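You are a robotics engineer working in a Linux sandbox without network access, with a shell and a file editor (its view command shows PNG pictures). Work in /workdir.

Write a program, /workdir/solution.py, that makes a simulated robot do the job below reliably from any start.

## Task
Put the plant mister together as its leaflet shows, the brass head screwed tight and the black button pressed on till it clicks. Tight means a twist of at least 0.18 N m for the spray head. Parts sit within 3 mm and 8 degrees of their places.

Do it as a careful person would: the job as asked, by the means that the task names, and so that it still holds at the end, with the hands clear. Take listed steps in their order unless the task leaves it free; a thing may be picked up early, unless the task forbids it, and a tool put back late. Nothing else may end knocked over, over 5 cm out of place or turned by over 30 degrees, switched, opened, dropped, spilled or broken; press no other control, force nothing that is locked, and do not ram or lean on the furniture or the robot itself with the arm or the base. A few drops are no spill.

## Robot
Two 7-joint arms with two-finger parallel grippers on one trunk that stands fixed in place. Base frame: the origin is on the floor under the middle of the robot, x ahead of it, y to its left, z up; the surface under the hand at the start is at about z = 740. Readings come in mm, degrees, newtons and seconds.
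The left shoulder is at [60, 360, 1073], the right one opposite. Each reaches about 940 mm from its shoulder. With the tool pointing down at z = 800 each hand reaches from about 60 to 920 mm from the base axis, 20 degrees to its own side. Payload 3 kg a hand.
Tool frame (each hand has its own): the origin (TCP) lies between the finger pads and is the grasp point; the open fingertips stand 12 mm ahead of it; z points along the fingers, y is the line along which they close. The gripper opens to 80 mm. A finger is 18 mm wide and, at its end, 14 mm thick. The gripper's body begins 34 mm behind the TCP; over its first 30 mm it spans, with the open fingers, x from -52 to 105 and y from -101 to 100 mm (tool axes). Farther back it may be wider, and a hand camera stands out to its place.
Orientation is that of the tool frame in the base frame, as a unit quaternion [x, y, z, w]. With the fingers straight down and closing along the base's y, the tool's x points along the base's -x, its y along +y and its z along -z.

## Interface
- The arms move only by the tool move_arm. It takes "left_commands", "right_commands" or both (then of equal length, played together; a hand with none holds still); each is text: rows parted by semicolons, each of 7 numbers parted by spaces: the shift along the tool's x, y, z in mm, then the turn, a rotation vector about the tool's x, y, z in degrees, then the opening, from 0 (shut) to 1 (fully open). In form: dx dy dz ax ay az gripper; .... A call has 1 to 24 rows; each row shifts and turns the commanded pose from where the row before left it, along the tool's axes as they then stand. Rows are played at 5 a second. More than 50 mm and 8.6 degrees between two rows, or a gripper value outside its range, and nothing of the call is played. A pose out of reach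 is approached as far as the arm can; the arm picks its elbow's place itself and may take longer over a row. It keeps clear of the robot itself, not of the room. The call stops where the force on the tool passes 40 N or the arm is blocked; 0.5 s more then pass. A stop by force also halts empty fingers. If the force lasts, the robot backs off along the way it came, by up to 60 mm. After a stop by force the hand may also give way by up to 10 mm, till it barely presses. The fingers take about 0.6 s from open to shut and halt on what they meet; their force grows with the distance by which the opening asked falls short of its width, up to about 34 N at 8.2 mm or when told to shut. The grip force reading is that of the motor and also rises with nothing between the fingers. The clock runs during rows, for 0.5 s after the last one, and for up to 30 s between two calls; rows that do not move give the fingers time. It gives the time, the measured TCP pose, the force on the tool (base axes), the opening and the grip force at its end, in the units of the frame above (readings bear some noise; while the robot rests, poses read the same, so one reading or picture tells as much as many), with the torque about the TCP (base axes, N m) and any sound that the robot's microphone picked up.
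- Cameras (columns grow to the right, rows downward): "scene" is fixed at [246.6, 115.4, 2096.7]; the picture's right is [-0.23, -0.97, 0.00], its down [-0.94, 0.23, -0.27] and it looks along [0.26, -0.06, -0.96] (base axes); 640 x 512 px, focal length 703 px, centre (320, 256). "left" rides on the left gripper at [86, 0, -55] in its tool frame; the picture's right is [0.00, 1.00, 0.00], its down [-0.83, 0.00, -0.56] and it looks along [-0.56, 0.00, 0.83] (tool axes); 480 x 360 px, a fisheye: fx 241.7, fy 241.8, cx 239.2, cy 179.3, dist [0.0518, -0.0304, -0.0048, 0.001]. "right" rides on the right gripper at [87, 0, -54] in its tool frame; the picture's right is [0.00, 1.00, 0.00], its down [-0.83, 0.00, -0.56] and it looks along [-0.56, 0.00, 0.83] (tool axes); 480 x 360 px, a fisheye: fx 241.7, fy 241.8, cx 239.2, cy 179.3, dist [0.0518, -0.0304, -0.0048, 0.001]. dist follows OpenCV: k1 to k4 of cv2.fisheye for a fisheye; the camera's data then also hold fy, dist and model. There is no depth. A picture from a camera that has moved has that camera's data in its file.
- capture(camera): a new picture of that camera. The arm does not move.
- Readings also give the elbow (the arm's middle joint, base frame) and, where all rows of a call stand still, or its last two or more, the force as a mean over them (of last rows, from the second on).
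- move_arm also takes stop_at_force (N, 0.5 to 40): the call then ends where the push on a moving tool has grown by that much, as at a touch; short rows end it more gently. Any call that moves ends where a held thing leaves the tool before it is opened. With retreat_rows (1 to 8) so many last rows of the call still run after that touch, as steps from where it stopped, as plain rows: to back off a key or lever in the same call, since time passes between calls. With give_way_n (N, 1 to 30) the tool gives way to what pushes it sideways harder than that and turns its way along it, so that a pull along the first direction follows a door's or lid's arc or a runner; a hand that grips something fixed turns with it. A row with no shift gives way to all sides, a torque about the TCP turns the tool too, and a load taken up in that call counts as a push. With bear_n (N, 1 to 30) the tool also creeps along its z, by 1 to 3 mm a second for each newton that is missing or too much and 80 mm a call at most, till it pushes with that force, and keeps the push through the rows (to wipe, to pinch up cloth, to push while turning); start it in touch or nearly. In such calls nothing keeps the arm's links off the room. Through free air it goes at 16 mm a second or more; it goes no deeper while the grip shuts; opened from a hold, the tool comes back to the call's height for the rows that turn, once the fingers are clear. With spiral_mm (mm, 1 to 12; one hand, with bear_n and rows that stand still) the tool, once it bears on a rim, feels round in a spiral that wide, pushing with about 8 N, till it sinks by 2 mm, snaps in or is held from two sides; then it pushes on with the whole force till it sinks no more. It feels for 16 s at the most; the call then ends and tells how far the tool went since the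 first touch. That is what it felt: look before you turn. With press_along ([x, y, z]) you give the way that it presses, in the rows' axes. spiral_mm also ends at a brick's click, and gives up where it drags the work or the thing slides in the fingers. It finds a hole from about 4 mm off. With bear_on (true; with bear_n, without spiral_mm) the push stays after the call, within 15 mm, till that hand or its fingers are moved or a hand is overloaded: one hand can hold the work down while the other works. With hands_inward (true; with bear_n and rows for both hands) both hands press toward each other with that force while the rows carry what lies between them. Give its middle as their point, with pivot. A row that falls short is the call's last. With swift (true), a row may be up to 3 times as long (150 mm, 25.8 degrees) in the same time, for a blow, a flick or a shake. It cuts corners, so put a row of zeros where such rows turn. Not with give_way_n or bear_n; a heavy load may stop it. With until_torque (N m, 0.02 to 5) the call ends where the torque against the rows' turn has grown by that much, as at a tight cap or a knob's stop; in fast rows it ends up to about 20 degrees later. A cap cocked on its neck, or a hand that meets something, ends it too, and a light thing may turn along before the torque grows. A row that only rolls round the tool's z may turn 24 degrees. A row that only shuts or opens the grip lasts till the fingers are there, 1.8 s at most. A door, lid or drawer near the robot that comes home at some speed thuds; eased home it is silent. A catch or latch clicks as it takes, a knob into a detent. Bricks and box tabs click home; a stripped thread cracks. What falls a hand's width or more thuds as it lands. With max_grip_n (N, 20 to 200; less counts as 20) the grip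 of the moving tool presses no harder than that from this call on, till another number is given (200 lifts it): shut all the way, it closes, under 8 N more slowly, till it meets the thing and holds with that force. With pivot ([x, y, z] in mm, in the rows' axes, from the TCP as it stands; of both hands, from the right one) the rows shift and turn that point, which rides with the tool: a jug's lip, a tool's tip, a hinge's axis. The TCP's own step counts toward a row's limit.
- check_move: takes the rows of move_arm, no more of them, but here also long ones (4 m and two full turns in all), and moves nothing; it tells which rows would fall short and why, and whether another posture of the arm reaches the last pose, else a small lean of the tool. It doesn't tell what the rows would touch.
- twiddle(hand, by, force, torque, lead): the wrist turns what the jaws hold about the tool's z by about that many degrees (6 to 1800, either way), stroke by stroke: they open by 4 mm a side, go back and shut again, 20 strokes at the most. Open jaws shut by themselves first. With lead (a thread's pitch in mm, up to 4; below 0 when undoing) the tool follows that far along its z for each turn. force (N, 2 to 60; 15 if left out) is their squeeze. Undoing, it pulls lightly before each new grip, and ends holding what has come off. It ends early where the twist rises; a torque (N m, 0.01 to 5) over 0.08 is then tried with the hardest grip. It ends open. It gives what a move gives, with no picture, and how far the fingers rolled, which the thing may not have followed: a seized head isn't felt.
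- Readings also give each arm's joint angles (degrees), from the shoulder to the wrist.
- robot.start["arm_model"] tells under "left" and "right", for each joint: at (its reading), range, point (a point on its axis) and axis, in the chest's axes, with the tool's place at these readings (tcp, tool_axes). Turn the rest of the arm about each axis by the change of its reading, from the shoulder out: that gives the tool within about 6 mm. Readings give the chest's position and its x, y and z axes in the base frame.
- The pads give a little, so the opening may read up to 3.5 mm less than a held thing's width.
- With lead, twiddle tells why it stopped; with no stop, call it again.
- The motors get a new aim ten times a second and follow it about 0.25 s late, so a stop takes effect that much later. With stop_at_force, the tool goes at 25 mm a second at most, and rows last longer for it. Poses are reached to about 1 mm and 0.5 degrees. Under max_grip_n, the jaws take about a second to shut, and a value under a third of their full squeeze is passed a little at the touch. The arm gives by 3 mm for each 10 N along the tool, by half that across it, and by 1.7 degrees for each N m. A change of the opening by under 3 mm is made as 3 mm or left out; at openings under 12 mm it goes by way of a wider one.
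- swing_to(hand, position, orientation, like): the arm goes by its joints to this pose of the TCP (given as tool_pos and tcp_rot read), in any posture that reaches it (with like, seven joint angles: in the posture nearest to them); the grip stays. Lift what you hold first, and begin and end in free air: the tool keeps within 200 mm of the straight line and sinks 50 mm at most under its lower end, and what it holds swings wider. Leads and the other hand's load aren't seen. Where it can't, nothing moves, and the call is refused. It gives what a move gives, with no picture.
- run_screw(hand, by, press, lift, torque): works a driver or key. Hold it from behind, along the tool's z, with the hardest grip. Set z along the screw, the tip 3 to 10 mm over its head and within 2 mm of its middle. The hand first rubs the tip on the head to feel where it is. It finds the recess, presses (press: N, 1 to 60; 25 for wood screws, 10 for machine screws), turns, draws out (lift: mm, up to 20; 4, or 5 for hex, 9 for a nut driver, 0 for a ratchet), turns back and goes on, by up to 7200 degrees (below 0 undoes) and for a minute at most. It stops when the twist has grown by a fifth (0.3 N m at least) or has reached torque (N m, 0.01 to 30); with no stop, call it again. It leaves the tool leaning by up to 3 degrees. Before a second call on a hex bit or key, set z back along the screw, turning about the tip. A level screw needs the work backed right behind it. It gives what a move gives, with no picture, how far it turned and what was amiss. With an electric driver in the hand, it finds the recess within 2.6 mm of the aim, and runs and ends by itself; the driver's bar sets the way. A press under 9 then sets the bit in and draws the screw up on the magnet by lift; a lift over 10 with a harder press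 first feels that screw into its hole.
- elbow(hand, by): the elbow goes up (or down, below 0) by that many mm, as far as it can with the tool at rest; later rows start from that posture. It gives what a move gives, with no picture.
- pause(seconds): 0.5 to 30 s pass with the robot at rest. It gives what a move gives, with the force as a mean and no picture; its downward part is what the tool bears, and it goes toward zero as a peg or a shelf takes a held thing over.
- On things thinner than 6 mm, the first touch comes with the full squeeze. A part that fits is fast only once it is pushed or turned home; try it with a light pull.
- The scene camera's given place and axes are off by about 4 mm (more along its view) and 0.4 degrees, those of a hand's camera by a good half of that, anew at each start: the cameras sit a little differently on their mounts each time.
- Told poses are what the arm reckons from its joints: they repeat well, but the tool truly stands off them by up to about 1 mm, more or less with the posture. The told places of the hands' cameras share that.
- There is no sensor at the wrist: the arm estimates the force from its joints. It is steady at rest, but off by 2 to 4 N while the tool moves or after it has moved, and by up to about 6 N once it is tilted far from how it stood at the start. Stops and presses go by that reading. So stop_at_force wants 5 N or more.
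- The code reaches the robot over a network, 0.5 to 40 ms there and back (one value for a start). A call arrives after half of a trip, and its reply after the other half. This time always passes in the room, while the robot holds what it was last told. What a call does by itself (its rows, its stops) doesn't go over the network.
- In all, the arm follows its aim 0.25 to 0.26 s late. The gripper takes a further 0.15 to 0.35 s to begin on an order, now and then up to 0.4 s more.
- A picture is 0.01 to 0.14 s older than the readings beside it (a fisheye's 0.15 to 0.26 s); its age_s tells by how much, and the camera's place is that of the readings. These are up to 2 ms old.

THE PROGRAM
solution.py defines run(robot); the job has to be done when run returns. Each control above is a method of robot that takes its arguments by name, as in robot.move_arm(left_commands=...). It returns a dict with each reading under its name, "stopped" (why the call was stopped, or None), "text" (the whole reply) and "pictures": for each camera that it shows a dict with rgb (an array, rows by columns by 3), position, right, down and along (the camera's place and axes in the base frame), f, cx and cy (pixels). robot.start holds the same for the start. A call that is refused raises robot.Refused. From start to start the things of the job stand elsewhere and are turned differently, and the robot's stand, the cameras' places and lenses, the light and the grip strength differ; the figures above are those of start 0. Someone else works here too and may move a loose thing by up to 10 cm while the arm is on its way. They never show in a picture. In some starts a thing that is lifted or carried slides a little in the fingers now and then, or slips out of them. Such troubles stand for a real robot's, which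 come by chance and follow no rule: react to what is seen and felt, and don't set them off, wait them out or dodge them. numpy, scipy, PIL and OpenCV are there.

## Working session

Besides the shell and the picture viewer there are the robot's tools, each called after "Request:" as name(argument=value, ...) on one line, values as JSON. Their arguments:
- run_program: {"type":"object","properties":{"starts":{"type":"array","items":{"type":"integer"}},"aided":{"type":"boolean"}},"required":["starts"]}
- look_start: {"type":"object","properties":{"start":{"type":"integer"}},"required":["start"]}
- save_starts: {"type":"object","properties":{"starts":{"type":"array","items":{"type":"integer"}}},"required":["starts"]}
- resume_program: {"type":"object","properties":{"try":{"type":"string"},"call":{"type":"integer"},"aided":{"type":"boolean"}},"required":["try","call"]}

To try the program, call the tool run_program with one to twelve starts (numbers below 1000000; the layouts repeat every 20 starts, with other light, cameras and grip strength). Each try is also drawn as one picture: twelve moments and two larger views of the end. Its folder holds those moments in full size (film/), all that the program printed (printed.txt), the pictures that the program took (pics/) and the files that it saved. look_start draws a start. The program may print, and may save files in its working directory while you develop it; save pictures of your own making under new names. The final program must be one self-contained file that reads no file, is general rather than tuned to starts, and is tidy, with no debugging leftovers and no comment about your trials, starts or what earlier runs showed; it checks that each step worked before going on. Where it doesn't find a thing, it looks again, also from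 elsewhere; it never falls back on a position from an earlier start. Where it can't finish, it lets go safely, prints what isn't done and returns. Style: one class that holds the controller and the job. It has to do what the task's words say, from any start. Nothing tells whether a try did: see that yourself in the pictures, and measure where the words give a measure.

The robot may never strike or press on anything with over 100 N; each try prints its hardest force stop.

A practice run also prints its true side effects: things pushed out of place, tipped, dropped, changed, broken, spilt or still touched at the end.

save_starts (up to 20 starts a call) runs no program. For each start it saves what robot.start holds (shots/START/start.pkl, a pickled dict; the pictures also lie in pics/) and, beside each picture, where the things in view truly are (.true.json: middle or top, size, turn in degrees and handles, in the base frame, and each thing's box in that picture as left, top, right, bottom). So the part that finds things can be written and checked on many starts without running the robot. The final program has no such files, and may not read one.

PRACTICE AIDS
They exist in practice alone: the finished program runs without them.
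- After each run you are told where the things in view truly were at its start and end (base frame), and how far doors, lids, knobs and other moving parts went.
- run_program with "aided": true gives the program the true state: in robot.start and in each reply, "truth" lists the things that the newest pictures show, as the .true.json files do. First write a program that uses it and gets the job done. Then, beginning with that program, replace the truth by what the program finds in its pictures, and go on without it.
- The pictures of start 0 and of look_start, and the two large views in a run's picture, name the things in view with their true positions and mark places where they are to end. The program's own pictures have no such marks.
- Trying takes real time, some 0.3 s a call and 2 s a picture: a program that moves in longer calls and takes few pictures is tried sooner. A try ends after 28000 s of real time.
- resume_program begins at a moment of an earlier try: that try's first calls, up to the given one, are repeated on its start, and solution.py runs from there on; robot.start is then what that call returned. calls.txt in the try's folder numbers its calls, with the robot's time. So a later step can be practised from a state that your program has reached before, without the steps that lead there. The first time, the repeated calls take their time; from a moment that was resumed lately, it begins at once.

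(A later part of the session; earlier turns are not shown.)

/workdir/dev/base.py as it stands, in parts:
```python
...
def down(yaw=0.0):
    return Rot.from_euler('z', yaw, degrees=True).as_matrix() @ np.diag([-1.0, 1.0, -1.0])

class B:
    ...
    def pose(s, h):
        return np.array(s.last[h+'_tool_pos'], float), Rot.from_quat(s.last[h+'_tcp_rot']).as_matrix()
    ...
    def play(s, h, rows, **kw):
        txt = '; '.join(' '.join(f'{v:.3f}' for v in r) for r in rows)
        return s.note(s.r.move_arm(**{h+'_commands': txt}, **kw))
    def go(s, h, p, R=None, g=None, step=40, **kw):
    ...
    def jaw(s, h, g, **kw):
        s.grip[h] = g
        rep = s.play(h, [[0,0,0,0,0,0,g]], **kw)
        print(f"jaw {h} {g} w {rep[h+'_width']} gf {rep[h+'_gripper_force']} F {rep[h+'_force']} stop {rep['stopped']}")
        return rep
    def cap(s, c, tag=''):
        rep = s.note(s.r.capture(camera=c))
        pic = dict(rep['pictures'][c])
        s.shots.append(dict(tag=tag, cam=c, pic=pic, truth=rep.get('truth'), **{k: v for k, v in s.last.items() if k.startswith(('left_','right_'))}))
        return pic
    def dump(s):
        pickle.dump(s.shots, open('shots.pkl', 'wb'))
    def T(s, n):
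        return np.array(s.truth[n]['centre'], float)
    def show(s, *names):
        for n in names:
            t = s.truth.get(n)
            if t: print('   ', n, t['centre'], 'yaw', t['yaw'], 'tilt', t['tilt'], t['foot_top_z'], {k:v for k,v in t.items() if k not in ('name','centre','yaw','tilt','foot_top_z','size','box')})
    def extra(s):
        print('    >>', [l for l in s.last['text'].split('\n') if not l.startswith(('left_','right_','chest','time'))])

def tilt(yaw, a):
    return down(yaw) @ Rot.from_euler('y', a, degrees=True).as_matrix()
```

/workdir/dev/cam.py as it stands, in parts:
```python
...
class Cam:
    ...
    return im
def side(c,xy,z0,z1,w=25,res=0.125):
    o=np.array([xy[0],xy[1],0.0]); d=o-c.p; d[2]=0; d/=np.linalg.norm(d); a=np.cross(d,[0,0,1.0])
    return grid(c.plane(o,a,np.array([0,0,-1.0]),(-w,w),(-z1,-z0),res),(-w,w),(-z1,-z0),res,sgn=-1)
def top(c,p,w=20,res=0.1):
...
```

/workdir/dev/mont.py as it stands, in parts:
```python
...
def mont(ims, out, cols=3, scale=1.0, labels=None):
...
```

Request:
resume_program(try="runs/009_start0", call=205, aided=true)

```text
start 0: the program ran to its end; ended at 271 s after 26 calls; force stops 0; side effects: none; picture: runs/010_start0/film.png
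truly, at the start (base frame, mm): mister bottle middle [594.0, -36.0, 797.0], turned 178.0 degrees; pump barrel middle [649.0, 225.0, 807.0], turned -63.0 degrees; pump spring middle [669.0, 180.0, 788.0], turned -63.0 degrees; pump plunger middle [692.0, 136.0, 793.0], turned -63.0 degrees; spray head middle [522.0, -145.0, 756.0], turned 89.0 degrees; thumb button middle [753.0, 20.0, 748.0], turned -58.0 degrees; corner post middle [487.0, -310.0, 819.0], turned 0.0 degrees; corner post middle [487.0, -360.0, 819.0], turned -90.0 degrees; corner post middle [487.0, -410.0, 819.0], turned -90.0 degrees; clear pane middle [637.0, -319.0, 803.0], turned 0.0 degrees; clear pane middle [637.0, -363.0, 803.0], turned 0.0 degrees; corner post middle [487.0, -460.0, 819.0], turned 180.0 degrees; post holder middle [487.0, -385.0, 753.0], turned -90.0 degrees; clear pane middle [637.0, -407.0, 803.0], turned 0.0 degrees; clear pane middle [637.0, -451.0, 803.0], turned 0.0 degrees; pane holder middle [637.0, -385.0, 753.0], turned -90.0 degrees
truly, at the end (base frame, mm): mister bottle middle [608.0, -24.0, 797.0], turned -65.0 degrees; pump plunger middle [609.0, -24.0, 881.0], turned 0.0 degrees; spray head middle [618.0, -20.0, 861.0], turned -157.0 degrees; thumb button middle [753.0, 20.0, 748.0], turned -58.0 degrees; pump parts holder middle [669.0, 180.0, 761.0], turned -63.0 degrees; mister leaflet middle [897.0, 98.0, 873.0], turned -92.0 degrees; clear pane middle [637.0, -319.0, 803.0], turned 0.0 degrees; corner post middle [487.0, -310.0, 819.0], turned 0.0 degrees; clear pane middle [637.0, -363.0, 803.0], turned 0.0 degrees; corner post middle [487.0, -360.0, 819.0], turned -90.0 degrees; pane holder middle [637.0, -385.0, 753.0], turned -90.0 degrees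; clear pane middle [637.0, -407.0, 803.0], turned 0.0 degrees; post holder middle [487.0, -385.0, 753.0], turned -90.0 degrees; corner post middle [487.0, -410.0, 819.0], turned -90.0 degrees; clear pane middle [637.0, -451.0, 803.0], turned 0.0 degrees; corner post middle [487.0, -460.0, 819.0], turned 180.0 degrees
4  0.3 -0.1] rot 0.27 F [-0.8, 0.4, -0.6] M [-0.17, 0.05, 0.13] w 79.5 gf 0.0 stop None t 232.8
free 0.1 65.0 [-0.1, 0.04, 0.11] None
go right [595. -36. 905.] err [ 0.  -0.4 -0.2] rot 0.42 F [-0.7, 0.1, -1.3] M [0.0, 0.0, 0.11] w 79.5 gf 0.0 stop None t 236.6
free 0.15 65.3 [0.0, 0.17, -0.04] None
go right [595. -36. 905.] err [0. 0. 0.] rot 0.39 F [-0.6, 0.1, -2.2] M [0.05, 0.03, 0.03] w 79.5 gf 0.1 stop None t 241.3
go right [595. -36. 879.] err [-0.1  0.4  1. ] rot 0.46 F [0.5, -0.6, 0.3] M [-0.02, 0.13, 0.17] w 79.5 gf 0.1 stop None t 242.1
jaw right 0 w 29.0 gf 33.7 F [-0.1, -0.3, 2.8] stop None
    spray head [594.0, -24.0, 861.0] yaw -85.0 tilt 0 [845.0, 877.0] {}
20 0.4 [598.5, -34.1, 883.2] 73.0 [-1.2, -1.2, 3.9] [0.01, 0.09, 0.06] 27.8 stopped in row 12 (right hand): the torque grew by the amount asked; the commanded pose is now the measured one [845.0, 877.0] -107.0 -16.0 -91.0 [599.0, -34.0, 798.0]
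30 0.4 [601.7, -29.8, 882.3] 49.6 [0.8, 2.3, 27.7] [-0.03, -0.18, 0.17] 28.1 None [845.0, 877.0] -128.0 -36.0 -92.0 [603.0, -29.0, 797.0]
30 0.3 [602.3, -30.5, 883.5] 47.0 [-0.6, 0.3, 2.7] [-0.06, -0.04, 0.08] 27.5 stopped in row 3 (right hand): the torque grew by the amount asked; the commanded pose is now the measured one [845.0, 877.0] -132.0 -40.0 -92.0 [603.0, -30.0, 798.0]
30 0.25 [606.3, -25.7, 882.6] 23.3 [-0.9, 2.9, 30.2] [-0.06, 0.01, 0.21] 28.1 None [845.0, 877.0] -154.0 -62.0 -92.0 [607.0, -25.0, 797.0]
30 0.2 [606.8, -25.5, 883.3] 22.4 [-1.8, 0.8, 3.8] [-0.01, 0.08, 0.07] 27.8 stopped in row 2 (right hand): the torque grew by the amount asked; the commanded pose is now the measured one [845.0, 877.0] -156.0 -64.0 -92.0 [608.0, -25.0, 797.0]
30 0.15 [609.2, -24.2, 883.4] 21.8 [-1.6, -0.1, 3.9] [-0.37, -0.02, -0.03] 27.5 stopped in row 2 (right hand): the torque grew by the amount asked; the commanded pose is now the measured one [844.0, 877.0] -157.0 -65.0 -92.0 [609.0, -24.0, 798.0]
    >> ["right joints allow a turn about the tool's z of: [140.0, -250.0]", 'stops so far: 1, the hardest at 40 N', 'stopped in row 2 (right hand): the torque grew by the amount asked; the commanded pose is now the measured one']
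jaw right 1 w 79.5 gf 0.1 F [-0.4, -0.3, -2.0] stop None
    spray head [618.0, -20.0, 861.0] yaw -157.0 tilt 0 [845.0, 877.0] {}
    mister bottle [608.0, -24.0, 797.0] yaw -65.0 tilt 0 [740.0, 855.0] {}
go right [595. -36. 905.] err [ 0.1 -0.3 -0.2] rot 0.16 F [0.0, 1.0, -1.5] M [-0.15, 0.01, 0.08] w 79.5 gf 0.0 stop None t 271.3
```

```bash
cd /workdir; cut -c1-330 $(ls -d runs/* | tail -1)/printed.txt | grep -v '^go' | head -8
```

```text
free 0.05 93.2 [-0.07, 0.03, 0.14] stopped in row 2 (right hand): the torque grew by the amount asked; the commanded pose is now the measured one
free 0.1 65.0 [-0.1, 0.04, 0.11] None
free 0.15 65.3 [0.0, 0.17, -0.04] None
jaw right 0 w 29.0 gf 33.7 F [-0.1, -0.3, 2.8] stop None
    spray head [594.0, -24.0, 861.0] yaw -85.0 tilt 0 [845.0, 877.0] {}
20 0.4 [598.5, -34.1, 883.2] 73.0 [-1.2, -1.2, 3.9] [0.01, 0.09, 0.06] 27.8 stopped in row 12 (right hand): the torque grew by the amount asked; the commanded pose is now the measured one [845.0, 877.0] -107.0 -16.0 -91.0 [599.0, -34.0, 798.0]
30 0.4 [601.7, -29.8, 882.3] 49.6 [0.8, 2.3, 27.7] [-0.03, -0.18, 0.17] 28.1 None [845.0, 877.0] -128.0 -36.0 -92.0 [603.0, -29.0, 797.0]
30 0.3 [602.3, -30.5, 883.5] 47.0 [-0.6, 0.3, 2.7] [-0.06, -0.04, 0.08] 27.5 stopped in row 3 (right hand): the torque grew by the amount asked; the commanded pose is now the measured one [845.0, 877.0] -132.0 -40.0 -92.0 [603.0, -30.0, 798.0]
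```

```bash
cd /workdir
cat dev/base.py > solution.py; cat >> solution.py <<'EOF'

def run(robot):
    b = B(robot); b.grip['right']=1
    def roll(a,g):
        n=int(np.ceil(abs(a)/20)); return b.play('right',[[0,0,0,0,0,a/n,g]]*n)
    def yaw_now():
        R=b.pose('right')[1]; return np.degrees(np.arctan2(-R[1,0],-R[0,0]))
    b.go('right',[595,-36,950],g=1)
    b.go('right',[560,-120,900])
    b.go('left',[560,120,980],tilt(-90,-45)); b.cap('left','front')
    roll(-85,1); b.go('right',[560,-120,900],down(0)); b.cap('left','side')
    roll(-90,1); b.go('right',[560,-120,900],down(90)); b.cap('left','back')
    for st in (0.3,0.3,0.3,0.3,0,0,-0.3,-0.3,-0.3,1,1,-1,-1,0):
        p=b.pose('right')[0]; b.play('right',[[st,0,0,0,0,0,1]]); print(st,np.round(b.pose('right')[0]-p,1),b.last['right_tcp_rot'])
    b.go('right',[560,-160,1000])
    hd=-60; R=tilt(hd,-55); c=np.array([595,-36,804.0]); z=R[:,2]; u=np.array([np.cos(np.radians(hd)),np.sin(np.radians(hd)),0])
    b.go('left',c-u*110+[0,0,150],R); print(b.last['left_joint angles'])
    b.go('left',c-u*70,R,stop_at_force=8); b.cap('left','hold'); b.cap('scene')
    b.go('left',c-u*6,R,stop_at_force=8); b.cap('left','hold'); b.show('mister bottle')
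    b.jaw('left',0,max_grip_n=200); b.show('mister bottle'); print(b.last['left_joint angles'])
    y=b.truth['spray head']['yaw']; y=(y-yaw_now()+90)%180-90+yaw_now()+30
    b.go('right',[595,-36,960],down(y))
    b.go('right',[595,-36,905],down(y),stop_at_force=8); b.cap('right'); b.cap('scene')
    b.go('right',[595,-36,879],down(y),stop_at_force=8)
    b.jaw('right',0,max_grip_n=200); b.show('spray head')
    b.dump()
    for th in (0.15,0.2,0.3,0.4,0.5,0.7,1.0):
        rep=b.play('right',[[0,0,0,0,0,1,0]]*12,until_torque=th)
        print(th,rep['right_tool_pos'],round(yaw_now(),1),rep['right_force'],rep['right_moment'],rep['left_moment'],rep['right_width'],(rep['stopped'] or '')[:40],b.truth['spray head']['foot_top_z'],b.truth['spray head']['yaw'],b.truth['mister bottle']['yaw'],b.truth['spray head']['yaw']-b.truth['mister bottle']['yaw'])
    b.extra()
    b.jaw('right',1); b.show('spray head','mister bottle')
    b.go('right',[595,-36,925])
EOF
```

```text
(no output)
```

Request:
resume_program(try="runs/009_start0", call=205, aided=true)

```text
start 0: the program ran to its end; ended at 290 s after 47 calls; force stops 0; side effects: mister bottle is still touched; mister head is still touched; picture: runs/011_start0/film.png
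truly, at the start (base frame, mm): mister bottle middle [594.0, -36.0, 797.0], turned 178.0 degrees; pump barrel middle [649.0, 225.0, 807.0], turned -63.0 degrees; pump spring middle [669.0, 180.0, 788.0], turned -63.0 degrees; pump plunger middle [692.0, 136.0, 793.0], turned -63.0 degrees; spray head middle [522.0, -145.0, 756.0], turned 89.0 degrees; thumb button middle [753.0, 20.0, 748.0], turned -58.0 degrees; corner post middle [487.0, -310.0, 819.0], turned 0.0 degrees; corner post middle [487.0, -360.0, 819.0], turned -90.0 degrees; corner post middle [487.0, -410.0, 819.0], turned -90.0 degrees; clear pane middle [637.0, -319.0, 803.0], turned 0.0 degrees; clear pane middle [637.0, -363.0, 803.0], turned 0.0 degrees; corner post middle [487.0, -460.0, 819.0], turned 180.0 degrees; post holder middle [487.0, -385.0, 753.0], turned -90.0 degrees; clear pane middle [637.0, -407.0, 803.0], turned 0.0 degrees; clear pane middle [637.0, -451.0, 803.0], turned 0.0 degrees; pane holder middle [637.0, -385.0, 753.0], turned -90.0 degrees
truly, at the end (base frame, mm): mister bottle middle [592.0, -34.0, 799.0], turned -16.0 degrees; pump plunger middle [597.0, -37.0, 882.0], turned 18.0 degrees; spray head middle [599.0, -26.0, 862.0], turned -109.0 degrees; thumb button middle [753.0, 20.0, 748.0], turned -58.0 degrees; pump parts holder middle [669.0, 180.0, 761.0], turned -63.0 degrees; clear pane middle [637.0, -319.0, 803.0], turned 0.0 degrees; corner post middle [487.0, -310.0, 819.0], turned 0.0 degrees; mister leaflet middle [897.0, 98.0, 873.0], turned -92.0 degrees; clear pane middle [637.0, -363.0, 803.0], turned 0.0 degrees; corner post middle [487.0, -360.0, 819.0], turned -90.0 degrees; pane holder middle [637.0, -385.0, 753.0], turned -90.0 degrees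; post holder middle [487.0, -385.0, 753.0], turned -90.0 degrees; clear pane middle [637.0, -407.0, 803.0], turned 0.0 degrees; corner post middle [487.0, -410.0, 819.0], turned -90.0 degrees; clear pane middle [637.0, -451.0, 803.0], turned 0.0 degrees; corner post middle [487.0, -460.0, 819.0], turned 180.0 degrees
, 133.8, 117.0, 21.6, -141.1]
go left [560.   24.6 804. ] err [ 0.4 -0.2  0.8] rot 0.12 F [3.0, -0.9, -0.5] M [-0.08, 0.2, -0.09] w 80.0 gf 0.1 stop None t 255.0
go left [592.  -30.8 804. ] err [ 0.1  0.2 -0.3] rot 0.48 F [2.9, -1.0, -1.2] M [-0.13, 0.35, -0.02] w 80.0 gf 0.0 stop None t 258.2
    mister bottle [600.0, -34.0, 799.0] yaw -3.0 tilt 3 [739.0, 858.0] {}
jaw left 0 w 57.4 gf 33.5 F [3.0, -1.3, -1.1] stop None
    mister bottle [594.0, -35.0, 799.0] yaw -10.0 tilt 5 [739.0, 859.0] {}
[8.0, 43.2, 28.3, 107.2, 136.8, 18.0, -171.7]
go right [595. -36. 960.] err [-0.1  0.8 -0.2] rot 0.20 F [-0.8, 0.0, 0.9] M [-0.1, 0.01, 0.02] w 79.5 gf 0.0 stop None t 261.4
go right [595. -36. 905.] err [ 0.3 -1.   0.7] rot 0.36 F [-0.5, 0.4, -0.2] M [-0.01, 0.1, 0.28] w 79.5 gf 0.0 stop None t 264.1
go right [595. -36. 879.] err [ 0.1 -0.4  0.1] rot 0.26 F [0.0, -0.4, -0.1] M [0.05, -0.02, 0.19] w 79.5 gf 0.0 stop None t 265.9
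jaw right 0 w 29.9 gf 34.8 F [1.8, 0.2, 2.4] stop None
    spray head [599.0, -26.0, 862.0] yaw -103.0 tilt 4 [845.0, 880.0] {}
0.15 [596.0, -35.5, 882.9] 103.3 [-0.7, -0.3, -0.3] [-0.13, 0.08, 0.14] [0.07, 0.22, -0.26] 28.7 stopped in row 8 (right hand): the torqu [845.0, 879.0] -106.0 -14.0 -92.0
0.2 [595.7, -35.6, 883.3] 102.0 [-2.1, 0.1, -0.1] [-0.14, -0.07, 0.19] [0.17, 0.16, -0.17] 28.4 stopped in row 3 (right hand): the torqu [845.0, 879.0] -107.0 -15.0 -92.0
0.3 [596.1, -35.3, 889.9] 90.3 [-3.3, -0.9, 12.7] [-0.09, 0.07, 0.17] [-0.27, 0.18, -0.11] 9.3  [845.0, 879.0] -109.0 -16.0 -93.0
0.4 [596.3, -35.4, 889.9] 78.2 [-1.9, -3.3, 13.2] [0.08, 0.24, 0.19] [-0.34, 0.14, -0.17] 9.3  [845.0, 879.0] -109.0 -16.0 -93.0
0.5 [596.3, -35.5, 889.8] 67.8 [-3.3, -2.6, 13.9] [0.05, 0.16, 0.12] [-0.42, 0.01, -0.02] 9.3  [845.0, 879.0] -109.0 -16.0 -93.0
0.7 [596.3, -35.5, 889.8] 67.8 [-3.4, -2.4, 13.9] [0.05, 0.15, 0.11] [-0.43, -0.01, -0.02] 9.3  [845.0, 879.0] -109.0 -16.0 -93.0
1.0 [596.4, -35.5, 889.8] 67.8 [-3.3, -2.5, 13.9] [0.05, 0.15, 0.1] [-0.42, -0.02, 0.0] 9.3  [845.0, 879.0] -109.0 -16.0 -93.0
    >> ["right joints allow a turn about the tool's z of: [0.0, -80.0]", 'stops so far: 1, the hardest at 40 N']
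jaw right 1 w 80.0 gf 0.5 F [-1.6, -1.1, 0.8] stop None
    spray head [599.0, -25.0, 862.0] yaw -109.0 tilt 3 [845.0, 879.0] {}
    mister bottle [593.0, -34.0, 799.0] yaw -16.0 tilt 3 [739.0, 858.0] {}
go right [595. -36. 925.] err [  0.9  -0.3 -30.9] rot 0.11 F [-1.2, -1.3, -1.4] M [-0.03, 0.02, 0.11] w 80.0 gf 0.2 stop None t 290.3
```

```bash
cd /workdir; cut -c1-230 $(ls -d runs/* | tail -1)/printed.txt | head -38; cat > /tmp/m.py <<'EOF'
import sys,glob; sys.path.insert(0,'dev')
from cam import *; from mont import mont; import pickle
S=pickle.load(open(sorted(glob.glob('runs/*'))[-1]+'/shots.pkl','rb'))
ims=[side(Cam(S[i]['pic']),S[i]['right_tool_pos'][:2],880,1060,w=130,res=0.54) for i in range(3)]
ims+=[S[4]['pic']['rgb'],S[6]['pic']['rgb'],S[7]['pic']['rgb'][60:420,100:580]]
mont(ims,'/tmp/a.png',cols=3)
EOF
sed -i 's/def side(c,xy,z0,z1,w=25,res=0.125):/def side(c,xy,z0,z1,w=25,res=0.125):\n    step=5 if res<0.3 else 10/; s/(-w,w),(-z1,-z0),res,sgn=-1)/(-w,w),(-z1,-z0),res,step=step,sgn=-1)/' dev/cam.py; python3 /tmp/m.py
```

```text
go right [595. -36. 950.] err [0.6 0.3 0.2] rot 0.00 F [-0.4, -1.6, 0.4] M [0.06, 0.08, 0.08] w 79.5 gf 0.1 stop None t 228.2
go right [ 560. -120.  900.] err [-0.3 -0.1  0.2] rot 0.26 F [0.8, 1.0, -0.1] M [-0.07, 0.11, 0.08] w 79.5 gf 0.1 stop None t 229.3
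go left [560. 120. 980.] err [-0.7  0.  -0.5] rot 0.44 F [3.8, -1.5, -0.5] M [0.13, 0.41, -0.03] w 80.0 gf 0.1 stop None t 230.6
go right [ 560. -120.  900.] err [ 0.4 -0.3 -0.3] rot 0.16 F [1.1, -0.8, -0.6] M [-0.09, 0.34, 0.14] w 79.5 gf 0.1 stop None t 232.9
go right [ 560. -120.  900.] err [ 0.3  0.8 -0.2] rot 0.36 F [-0.3, 0.8, 0.2] M [-0.13, 0.2, 0.07] w 79.5 gf 0.1 stop None t 235.3
0.3 [0.1 0.  0.2] [-0.706, 0.708, 0.002, -0.002]
0.3 [ 0.   0.  -0.1] [-0.706, 0.708, 0.002, -0.002]
0.3 [-0.3 -1.2  0.1] [-0.706, 0.708, 0.002, -0.002]
0.3 [-0.1  0.  -0.1] [-0.706, 0.708, 0.002, -0.002]
0 [0. 0. 0.] [-0.706, 0.708, 0.002, -0.002]
0 [0.1 0.  0.1] [-0.706, 0.708, 0.002, -0.002]
-0.3 [-0.1  0.  -0.1] [-0.706, 0.708, 0.002, -0.002]
-0.3 [0.1 0.  0. ] [-0.706, 0.708, 0.002, -0.002]
-0.3 [0.2 0.9 0. ] [-0.706, 0.708, 0.002, -0.002]
1 [-0.3 -0.9  0.1] [-0.706, 0.708, 0.002, -0.002]
1 [-0.3 -0.8  0.1] [-0.706, 0.708, 0.002, -0.002]
-1 [0. 0. 0.] [-0.706, 0.708, 0.002, -0.002]
-1 [ 0.2  1.  -0.1] [-0.706, 0.708, 0.002, -0.002]
0 [0.1 0.  0.1] [-0.706, 0.708, 0.002, -0.002]
go right [ 560. -160. 1000.] err [-0.8  0.3 -0.5] rot 0.00 F [0.9, 0.5, -0.5] M [-0.12, 0.18, 0.19] w 79.5 gf 0.1 stop None t 246.9
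go left [540.   59.3 954. ] err [ 0.3 -0.1 -0.1] rot 0.41 F [3.3, 0.7, -1.2] M [-0.26, 0.18, -0.37] w 80.0 gf 0.0 stop None t 248.3
[-8.5, 9.3, 40.2, 133.8, 117.0, 21.6, -141.1]
go left [560.   24.6 804. ] err [ 0.4 -0.2  0.8] rot 0.12 F [3.0, -0.9, -0.5] M [-0.08, 0.2, -0.09] w 80.0 gf 0.1 stop None t 255.0
go left [592.  -30.8 804. ] err [ 0.1  0.2 -0.3] rot 0.48 F [2.9, -1.0, -1.2] M [-0.13, 0.35, -0.02] w 80.0 gf 0.0 stop None t 258.2
    mister bottle [600.0, -34.0, 799.0] yaw -3.0 tilt 3 [739.0, 858.0] {}
jaw left 0 w 57.4 gf 33.5 F [3.0, -1.3, -1.1] stop None
    mister bottle [594.0, -35.0, 799.0] yaw -10.0 tilt 5 [739.0, 859.0] {}
[8.0, 43.2, 28.3, 107.2, 136.8, 18.0, -171.7]
go right [595. -36. 960.] err [-0.1  0.8 -0.2] rot 0.20 F [-0.8, 0.0, 0.9] M [-0.1, 0.01, 0.02] w 79.5 gf 0.0 stop None t 261.4
go right [595. -36. 905.] err [ 0.3 -1.   0.7] rot 0.36 F [-0.5, 0.4, -0.2] M [-0.01, 0.1, 0.28] w 79.5 gf 0.0 stop None t 264.1
go right [595. -36. 879.] err [ 0.1 -0.4  0.1] rot 0.26 F [0.0, -0.4, -0.1] M [0.05, -0.02, 0.19] w 79.5 gf 0.0 stop None t 265.9
jaw right 0 w 29.9 gf 34.8 F [1.8, 0.2, 2.4] stop None
    spray head [599.0, -26.0, 862.0] yaw -103.0 tilt 4 [845.0, 880.0] {}
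0.15 [596.0, -35.5, 882.9] 103.3 [-0.7, -0.3, -0.3] [-0.13, 0.08, 0.14] [0.07, 0.22, -0.26] 28.7 stopped in row 8 (right hand): the torqu [845.0, 879.0] -106.0 -14.0 -92.0
0.2 [595.7, -35.6, 883.3] 102.0 [-2.1, 0.1, -0.1] [-0.14, -0.07, 0.19] [0.17, 0.16, -0.17] 28.4 stopped in row 3 (right hand): the torqu [845.0, 879.0] -107.0 -15.0 -92.0
0.3 [596.1, -35.3, 889.9] 90.3 [-3.3, -0.9, 12.7] [-0.09, 0.07, 0.17] [-0.27, 0.18, -0.11] 9.3  [845.0, 879.0] -109.0 -16.0 -93.0
0.4 [596.3, -35.4, 889.9] 78.2 [-1.9, -3.3, 13.2] [0.08, 0.24, 0.19] [-0.34, 0.14, -0.17] 9.3  [845.0, 879.0] -109.0 -16.0 -93.0
0.5 [596.3, -35.5, 889.8] 67.8 [-3.3, -2.6, 13.9] [0.05, 0.16, 0.12] [-0.42, 0.01, -0.02] 9.3  [845.0, 879.0] -109.0 -16.0 -93.0
```

View /tmp/a.png

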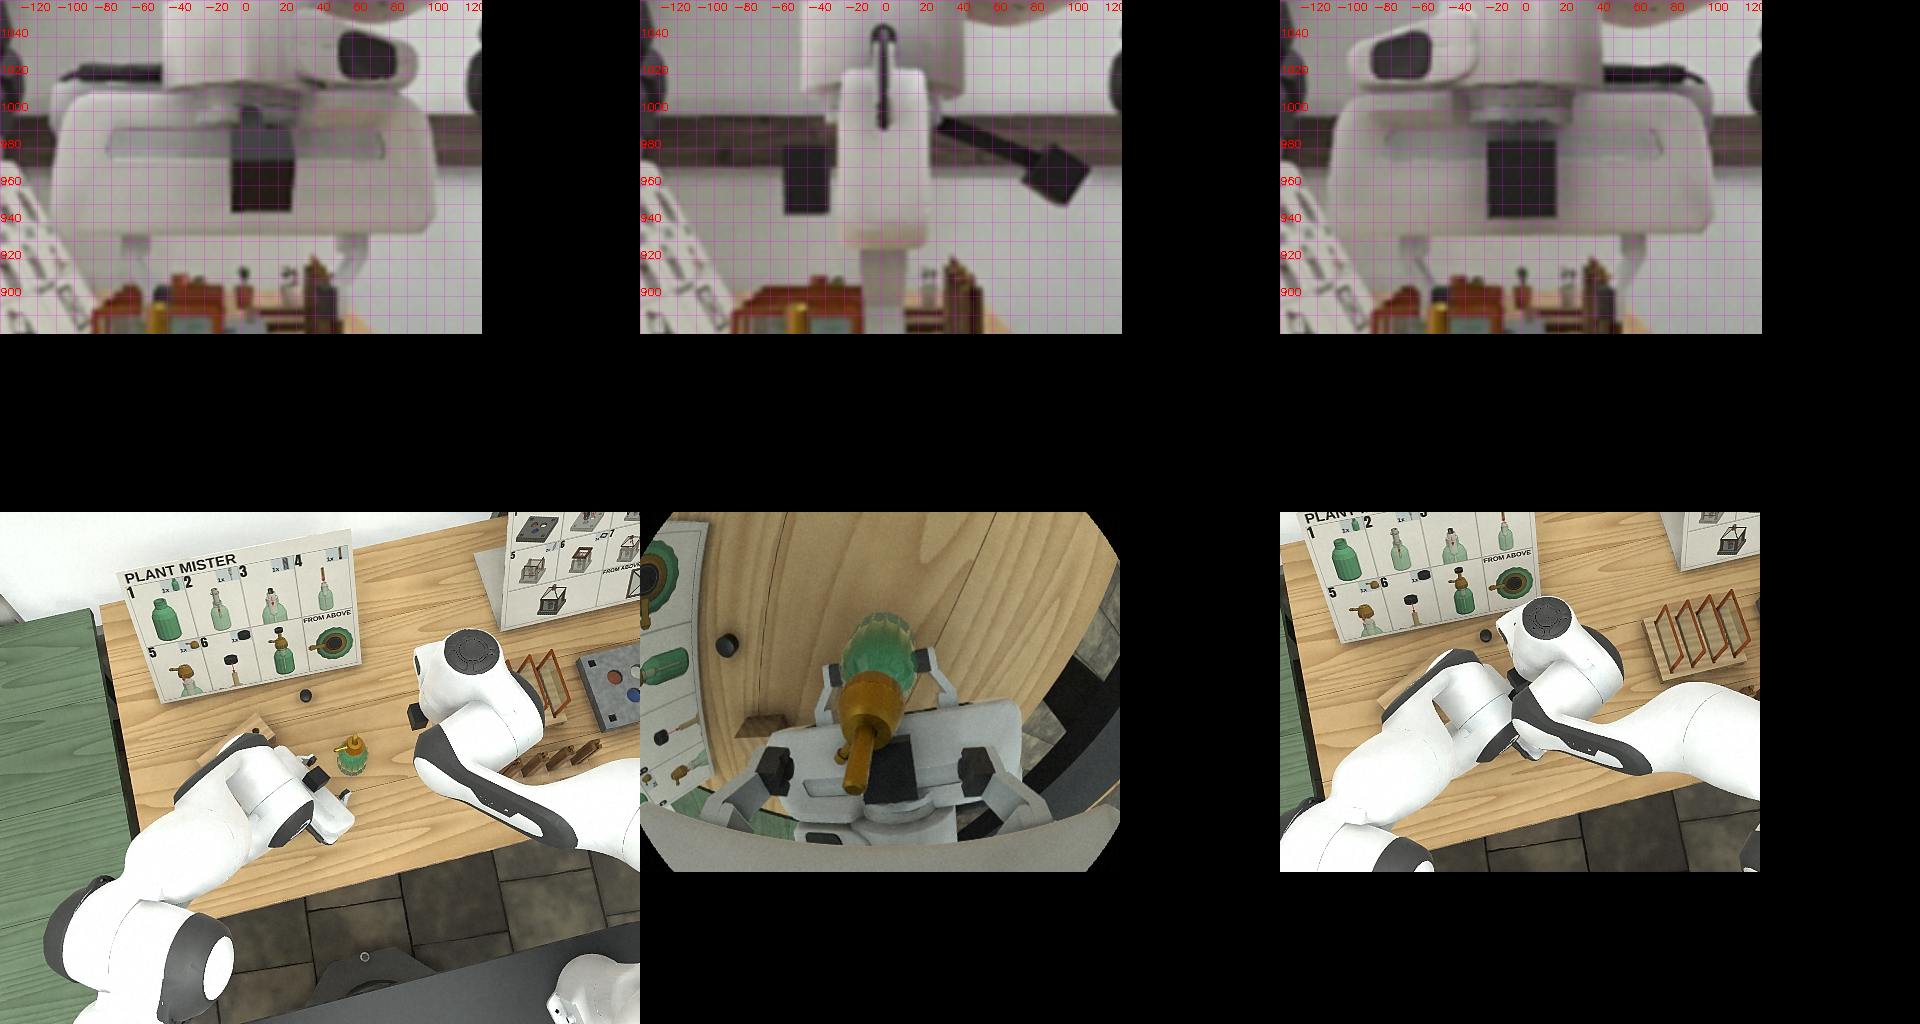

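```bash
cd /workdir
cat dev/base.py > solution.py; cat >> solution.py <<'EOF'

def run(robot):
    b = B(robot); b.grip['right']=1
    def roll(a,g,**kw):
        n=int(np.ceil(abs(a)/12)); return b.play('right',[[0,0,0,0,0,a/n,g]]*n,**kw)
    def yaw_now():
        R=b.pose('right')[1]; return np.degrees(np.arctan2(-R[1,0],-R[0,0]))
    b.cap('left')
    b.go('right',[595,-36,905],g=1)
    roll(-180,1)
    b.go('right',[595,-36,905],down(95))
    b.go('right',[595,-36,879],down(95))
    b.jaw('right',0,max_grip_n=20)
    roll(145,0,bear_n=8); b.show('spray head','mister bottle'); print(b.last['right_tool_pos'],b.last['right_width'])
    b.jaw('right',1); b.play('right',[[0,0,-40,0,0,0,1]]*3); b.show('spray head','mister bottle')
    roll(-180,1)
    c=b.T('mister bottle'); c[2]=813
    hd=-60; R=tilt(hd,-62); z=R[:,2]; u=np.array([np.cos(np.radians(hd)),np.sin(np.radians(hd)),0])
    b.go('left',c-u*110+[0,0,150],R); print(b.last['left_joint angles'])
    b.go('left',c-u*70,R,stop_at_force=8); b.cap('left','hold')
    b.go('left',c-u*7,R,stop_at_force=8); b.cap('left','hold'); b.show('mister bottle')
    b.jaw('left',0,max_grip_n=200); b.show('mister bottle'); print(b.last['left_joint angles'])
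    y=b.truth['spray head']['yaw']; y=(y-yaw_now()+90)%180-90+yaw_now()
    c=b.T('pump plunger')
    b.go('right',[c[0],c[1],960],down(y))
    b.go('right',[c[0],c[1],905],down(y),stop_at_force=8); b.cap('right'); b.cap('scene')
    b.go('right',[c[0],c[1],879],down(y),stop_at_force=8)
    b.dump()
    for th in (0.2,0.3,0.4,0.6,1.0):
        b.play('right',[[0,0,0,0,0,0,0.6]]*4,bear_n=6)
        b.jaw('right',0,max_grip_n=200); b.show('spray head','mister bottle')
        rep=b.play('right',[[0,0,0,0,0,0,0]]*6+[[0,0,0,0,0,1,0]]*14,until_torque=th,bear_n=18)
        print(th,rep['right_tool_pos'],round(yaw_now(),1),rep['right_force'],rep['right_moment'],rep['left_moment'],rep['right_width'],(rep['stopped'] or '')[:40],b.truth['spray head']['foot_top_z'],b.truth['spray head']['yaw'],b.truth['mister bottle']['yaw'],b.truth['spray head']['yaw']-b.truth['mister bottle']['yaw'])
        b.extra()
        b.jaw('right',0.6)
        b.go('right',[c[0],c[1],885]);b.go('right',[c[0],c[1],885],down(y)); b.go('right',[c[0],c[1],879],down(y))
EOF
```

```text
(no output)
```

Request:
resume_program(try="runs/009_start0", call=205, aided=true)

```text
start 0: the program ran to its end; ended at 324 s after 56 calls; force stops 0; side effects: mister bottle is still touched; picture: runs/012_start0/film.png
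truly, at the start (base frame, mm): mister bottle middle [594.0, -36.0, 797.0], turned 178.0 degrees; pump barrel middle [649.0, 225.0, 807.0], turned -63.0 degrees; pump spring middle [669.0, 180.0, 788.0], turned -63.0 degrees; pump plunger middle [692.0, 136.0, 793.0], turned -63.0 degrees; spray head middle [522.0, -145.0, 756.0], turned 89.0 degrees; thumb button middle [753.0, 20.0, 748.0], turned -58.0 degrees; corner post middle [487.0, -310.0, 819.0], turned 0.0 degrees; corner post middle [487.0, -360.0, 819.0], turned -90.0 degrees; corner post middle [487.0, -410.0, 819.0], turned -90.0 degrees; clear pane middle [637.0, -319.0, 803.0], turned 0.0 degrees; clear pane middle [637.0, -363.0, 803.0], turned 0.0 degrees; corner post middle [487.0, -460.0, 819.0], turned 180.0 degrees; post holder middle [487.0, -385.0, 753.0], turned -90.0 degrees; clear pane middle [637.0, -407.0, 803.0], turned 0.0 degrees; clear pane middle [637.0, -451.0, 803.0], turned 0.0 degrees; pane holder middle [637.0, -385.0, 753.0], turned -90.0 degrees
truly, at the end (base frame, mm): mister bottle middle [596.0, -33.0, 798.0], turned -137.0 degrees; pump plunger middle [596.0, -34.0, 881.0], turned -66.0 degrees; spray head middle [603.0, -42.0, 861.0], turned 128.0 degrees; thumb button middle [753.0, 20.0, 748.0], turned -58.0 degrees; pump parts holder middle [669.0, 180.0, 761.0], turned -63.0 degrees; clear pane middle [637.0, -319.0, 803.0], turned 0.0 degrees; corner post middle [487.0, -310.0, 819.0], turned 0.0 degrees; mister leaflet middle [897.0, 98.0, 873.0], turned -92.0 degrees; clear pane middle [637.0, -363.0, 803.0], turned 0.0 degrees; corner post middle [487.0, -360.0, 819.0], turned -90.0 degrees; pane holder middle [637.0, -385.0, 753.0], turned -90.0 degrees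; post holder middle [487.0, -385.0, 753.0], turned -90.0 degrees; clear pane middle [637.0, -407.0, 803.0], turned 0.0 degrees; corner post middle [487.0, -410.0, 819.0], turned -90.0 degrees; clear pane middle [637.0, -451.0, 803.0], turned 0.0 degrees; corner post middle [487.0, -460.0, 819.0], turned 180.0 degrees
.0, 877.0] 131.0 -137.0 268.0
    >> ["right joints allow a turn about the tool's z of: [80.0, -140.0]", 'stops so far: 1, the hardest at 40 N', 'stopped in row 10 (right hand): the torque grew by the amount asked; the commanded pose is now the measured one']
jaw right 0.6 w 48.1 gf 0.0 F [-0.2, -0.5, -1.0] stop None
go right [596. -35. 885.] err [ 0.6  0.2 -2.4] rot 0.11 F [-0.6, -1.1, -0.6] M [-0.02, 0.07, 0.01] w 48.1 gf 0.1 stop None t 293.9
go right [596. -35. 885.] err [ 0.3 -0.5  0.2] rot 0.53 F [-1.2, -0.4, -1.2] M [0.08, -0.1, 0.13] w 48.1 gf 0.0 stop None t 294.7
go right [596. -35. 879.] err [-0.5  0.8 -0.4] rot 0.43 F [0.3, -0.3, 1.1] M [0.05, 0.05, 0.21] w 48.1 gf 0.0 stop None t 295.4
jaw right 0 w 31.0 gf 34.1 F [-1.3, 1.1, 6.3] stop None
    spray head [604.0, -42.0, 861.0] yaw 132.0 tilt 0 [845.0, 877.0] {}
    mister bottle [596.0, -34.0, 797.0] yaw -137.0 tilt 0 [740.0, 855.0] {}
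0.6 [597.0, -34.4, 877.1] 119.5 [-3.6, -4.4, 19.5] [-0.13, 0.35, 0.35] [-0.07, 0.46, -0.56] 31.6  [845.0, 877.0] 128.0 -138.0 266.0
    >> ["right joints allow a turn about the tool's z of: [70.0, -150.0]", 'stops so far: 1, the hardest at 40 N']
jaw right 0.6 w 48.1 gf 0.1 F [0.0, -0.3, -2.0] stop None
go right [596. -35. 885.] err [-0.2  0.8 -8.1] rot 1.64 F [0.6, -0.1, 7.5] M [0.07, 0.13, 0.14] w 48.1 gf 0.0 stop None t 308.9
go right [596. -35. 885.] err [-0.7 -0.2 -5.7] rot 0.71 F [-0.3, -0.6, -0.6] M [-0.1, 0.07, -0.01] w 48.1 gf 0.0 stop None t 309.8
go right [596. -35. 879.] err [ 0.4 -0.7  0.4] rot 0.34 F [-1.1, 0.6, -1.2] M [-0.17, 0.02, 0.02] w 48.1 gf 0.0 stop None t 310.6
jaw right 0 w 31.3 gf 33.5 F [-1.5, 0.4, 9.3] stop None
    spray head [603.0, -42.0, 861.0] yaw 129.0 tilt 0 [845.0, 877.0] {}
    mister bottle [596.0, -34.0, 797.0] yaw -137.0 tilt 0 [740.0, 855.0] {}
1.0 [597.2, -35.0, 877.5] 120.0 [-4.5, -4.2, 17.8] [-0.05, 0.08, 0.56] [0.04, 0.45, -0.54] 31.6  [845.0, 877.0] 128.0 -138.0 266.0
    >> ["right joints allow a turn about the tool's z of: [70.0, -150.0]", 'stops so far: 1, the hardest at 40 N']
jaw right 0.6 w 48.1 gf 0.0 F [-0.3, -0.3, -0.6] stop None
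go right [596. -35. 885.] err [-0.2  0.5 -8.1] rot 1.49 F [0.8, 0.3, 7.8] M [0.02, 0.18, 0.26] w 48.1 gf 0.1 stop None t 322.2
go right [596. -35. 885.] err [-0.7 -0.4 -5.2] rot 0.34 F [-0.6, -0.7, -0.8] M [-0.01, 0.1, 0.0] w 48.1 gf 0.0 stop None t 323.1
go right [596. -35. 879.] err [ 0.1 -0.3  0.1] rot 0.31 F [0.1, -2.4, -0.3] M [0.15, 0.12, 0.06] w 48.1 gf 0.1 stop None t 323.9
```

```bash
cd /workdir; cut -c1-250 $(ls -d runs/* | tail -1)/printed.txt | grep -v '^go right' | head -38
```

```text
jaw right 0 w 29.9 gf 17.9 F [-0.9, 0.5, 0.8] stop None
    spray head [604.0, -42.0, 861.0] yaw 133.0 tilt 0 [845.0, 877.0] {}
    mister bottle [596.0, -34.0, 797.0] yaw -136.0 tilt 0 [740.0, 855.0] {}
[595.9, -35.0, 883.5] 27.8
jaw right 1 w 80.0 gf 0.0 F [-1.3, 0.0, -0.9] stop None
    spray head [604.0, -43.0, 861.0] yaw 133.0 tilt 0 [845.0, 877.0] {}
    mister bottle [596.0, -34.0, 797.0] yaw -136.0 tilt 0 [740.0, 855.0] {}
go left [541.   61.3 963. ] err [ 1.  -0.2  0.4] rot 0.18 F [2.6, -1.9, -2.2] M [-0.14, 0.1, -0.13] w 80.0 gf 0.1 stop None t 248.6
[-13.6, 8.1, 42.2, 136.0, 123.4, 30.2, -148.5]
go left [561.   26.6 813. ] err [-0.2  0.8  0. ] rot 0.18 F [4.4, -0.2, -0.2] M [0.07, 0.45, -0.14] w 80.0 gf 0.1 stop None t 255.4
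go left [592.5 -27.9 813. ] err [ 0.2 -0.2 -0.2] rot 0.23 F [3.5, -1.0, -1.7] M [-0.18, 0.43, -0.33] w 80.0 gf 0.1 stop None t 258.5
    mister bottle [596.0, -34.0, 797.0] yaw -136.0 tilt 0 [740.0, 855.0] {}
jaw left 0 w 55.7 gf 33.8 F [3.5, -0.7, -1.3] stop None
    mister bottle [596.0, -34.0, 797.0] yaw -136.0 tilt 0 [740.0, 855.0] {}
[2.9, 43.0, 31.4, 110.5, 138.9, 25.2, -176.9]
jaw right 0 w 31.3 gf 34.1 F [-2.2, -0.7, 7.2] stop None
    spray head [604.0, -42.0, 861.0] yaw 133.0 tilt 0 [845.0, 877.0] {}
    mister bottle [596.0, -34.0, 798.0] yaw -136.0 tilt 0 [740.0, 855.0] {}
0.2 [596.4, -34.5, 879.1] 132.5 [-1.1, -0.2, 2.9] [-0.2, 0.1, 0.08] [-0.21, 0.42, -0.47] 30.2 stopped in row 9 (right hand): the torqu [845.0, 877.0] 133.0 -136.0 269.0
    >> ["right joints allow a turn about the tool's z of: [80.0, -140.0]", 'stops so far: 1, the hardest at 40 N', 'stopped in row 9 (right hand): the torque grew by the amount asked; the commanded pose is now the measured one']
jaw right 0.6 w 48.1 gf 0.0 F [1.2, 0.2, -1.6] stop None
jaw right 0 w 31.3 gf 34.0 F [0.2, -1.6, 7.2] stop None
    spray head [604.0, -42.0, 861.0] yaw 133.0 tilt 0 [845.0, 877.0] {}
    mister bottle [596.0, -34.0, 798.0] yaw -136.0 tilt 0 [740.0, 855.0] {}
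0.3 [596.4, -34.6, 879.1] 131.3 [-0.7, -0.7, 3.5] [-0.14, 0.17, -0.04] [-0.14, 0.21, -0.29] 30.2 stopped in row 9 (right hand): the torqu [845.0, 877.0] 132.0 -137.0 269.0
    >> ["right joints allow a turn about the tool's z of: [80.0, -140.0]", 'stops so far: 1, the hardest at 40 N', 'stopped in row 9 (right hand): the torque grew by the amount asked; the commanded pose is now the measured one']
jaw right 0.6 w 47.6 gf 0.1 F [1.0, 0.6, -1.4] stop None
jaw right 0 w 31.3 gf 33.9 F [-1.3, 0.3, 7.3] stop None
    spray head [604.0, -42.0, 861.0] yaw 132.0 tilt 0 [845.0, 877.0] {}
    mister bottle [596.0, -34.0, 797.0] yaw -136.0 tilt 0 [740.0, 855.0] {}
0.4 [596.7, -34.7, 878.9] 130.5 [-1.9, -1.3, 2.1] [-0.12, 0.03, 0.1] [-0.15, 0.27, -0.22] 30.2 stopped in row 10 (right hand): the torq [845.0, 877.0] 131.0 -137.0 268.0
    >> ["right joints allow a turn about the tool's z of: [80.0, -140.0]", 'stops so far: 1, the hardest at 40 N', 'stopped in row 10 (right hand): the torque grew by the amount asked; the commanded pose is now the measured one']
jaw right 0.6 w 48.1 gf 0.0 F [-0.2, -0.5, -1.0] stop None
jaw right 0 w 31.0 gf 34.1 F [-1.3, 1.1, 6.3] stop None
    spray head [604.0, -42.0, 861.0] yaw 132.0 tilt 0 [845.0, 877.0] {}
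    mister bottle [596.0, -34.0, 797.0] yaw -137.0 tilt 0 [740.0, 855.0] {}
0.6 [597.0, -34.4, 877.1] 119.5 [-3.6, -4.4, 19.5] [-0.13, 0.35, 0.35] [-0.07, 0.46, -0.56] 31.6  [845.0, 877.0] 128.0 -138.0 266.0
    >> ["right joints allow a turn about the tool's z of: [70.0, -150.0]", 'stops so far: 1, the hardest at 40 N']
```

```bash
cd /workdir
tail -1 runs/012_start0/calls.txt; cat dev/base.py > solution.py; cat >> solution.py <<'EOF'

def run(robot):
    b = B(robot); b.grip['right']=0.6; b.grip['left']=0
    def roll(a,g,**kw):
        n=int(np.ceil(abs(a)/12)); return b.play('right',[[0,0,0,0,0,a/n,g]]*n,**kw)
    b.cap('scene')
    b.go('right',[596,-35,980])
    b.jaw('left',1)
    p,R=b.pose('left'); u=R[:,2].copy(); u[2]=0; u/=np.linalg.norm(u)
    b.go('left',p-u*70); b.go('left',p-u*120+[0,0,150]); b.go('left',[500,230,1000],tilt(-70,-45))
    roll(110,0.6)
    c=b.T('thumb button')
    b.go('right',[c[0],c[1],980],down(0))
    b.go('right',[c[0],c[1],790],down(0)); b.cap('right','button')
    b.go('right',[c[0],c[1],754],down(0),stop_at_force=8)
    b.jaw('right',0,max_grip_n=200)
    b.go('right',[c[0],c[1],960],down(0)); b.cap('right','button up'); b.show('thumb button')
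    c=b.T('pump plunger')
    b.go('right',[c[0],c[1],960],down(0))
    b.go('right',[c[0]+1.0,c[1],930],down(0)); b.cap('right','over'); b.cap('left','obs'); b.show('thumb button','pump plunger')
    b.go('right',[c[0]+1.0,c[1],910],down(0),stop_at_force=6); b.extra(); b.show('thumb button','pump plunger','mister bottle')
    for f in (5,10,15,20,25,30):
        rep=b.play('right',[[0,0,0,0,0,0,0]]*8,bear_n=f); print(f,rep['right_tool_pos'],rep['right_force'],[k for k in rep if not k.startswith(('left','right'))]); b.extra(); b.show('thumb button','mister bottle')
        if 'click' in rep['text']: break
    b.cap('right','down'); b.cap('left','obs')
    b.play('right',[[0,0,-2,0,0,0,0]]*3)
    b.jaw('right',0.6); b.show('thumb button','pump plunger','mister bottle')
    b.go('right',[c[0],c[1],980]); b.cap('right','done'); b.cap('left','obs')
    # slide the bottle by its head
    b.go('right',[c[0],c[1],922]); b.jaw('right',0); b.go('right',[c[0],c[1],926]); b.show('thumb button','pump plunger','spray head','mister bottle')
    b.go('right',[c[0]+60,c[1]-50,926],step=10); b.go('right',[c[0]+60,c[1]-50,922]); b.jaw('right',0.6); b.go('right',[c[0]+60,c[1]-50,990]); b.show('thumb button','pump plunger','spray head','mister bottle')
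    b.dump()
EOF
```

```text
261 323.9 s move_arm
```

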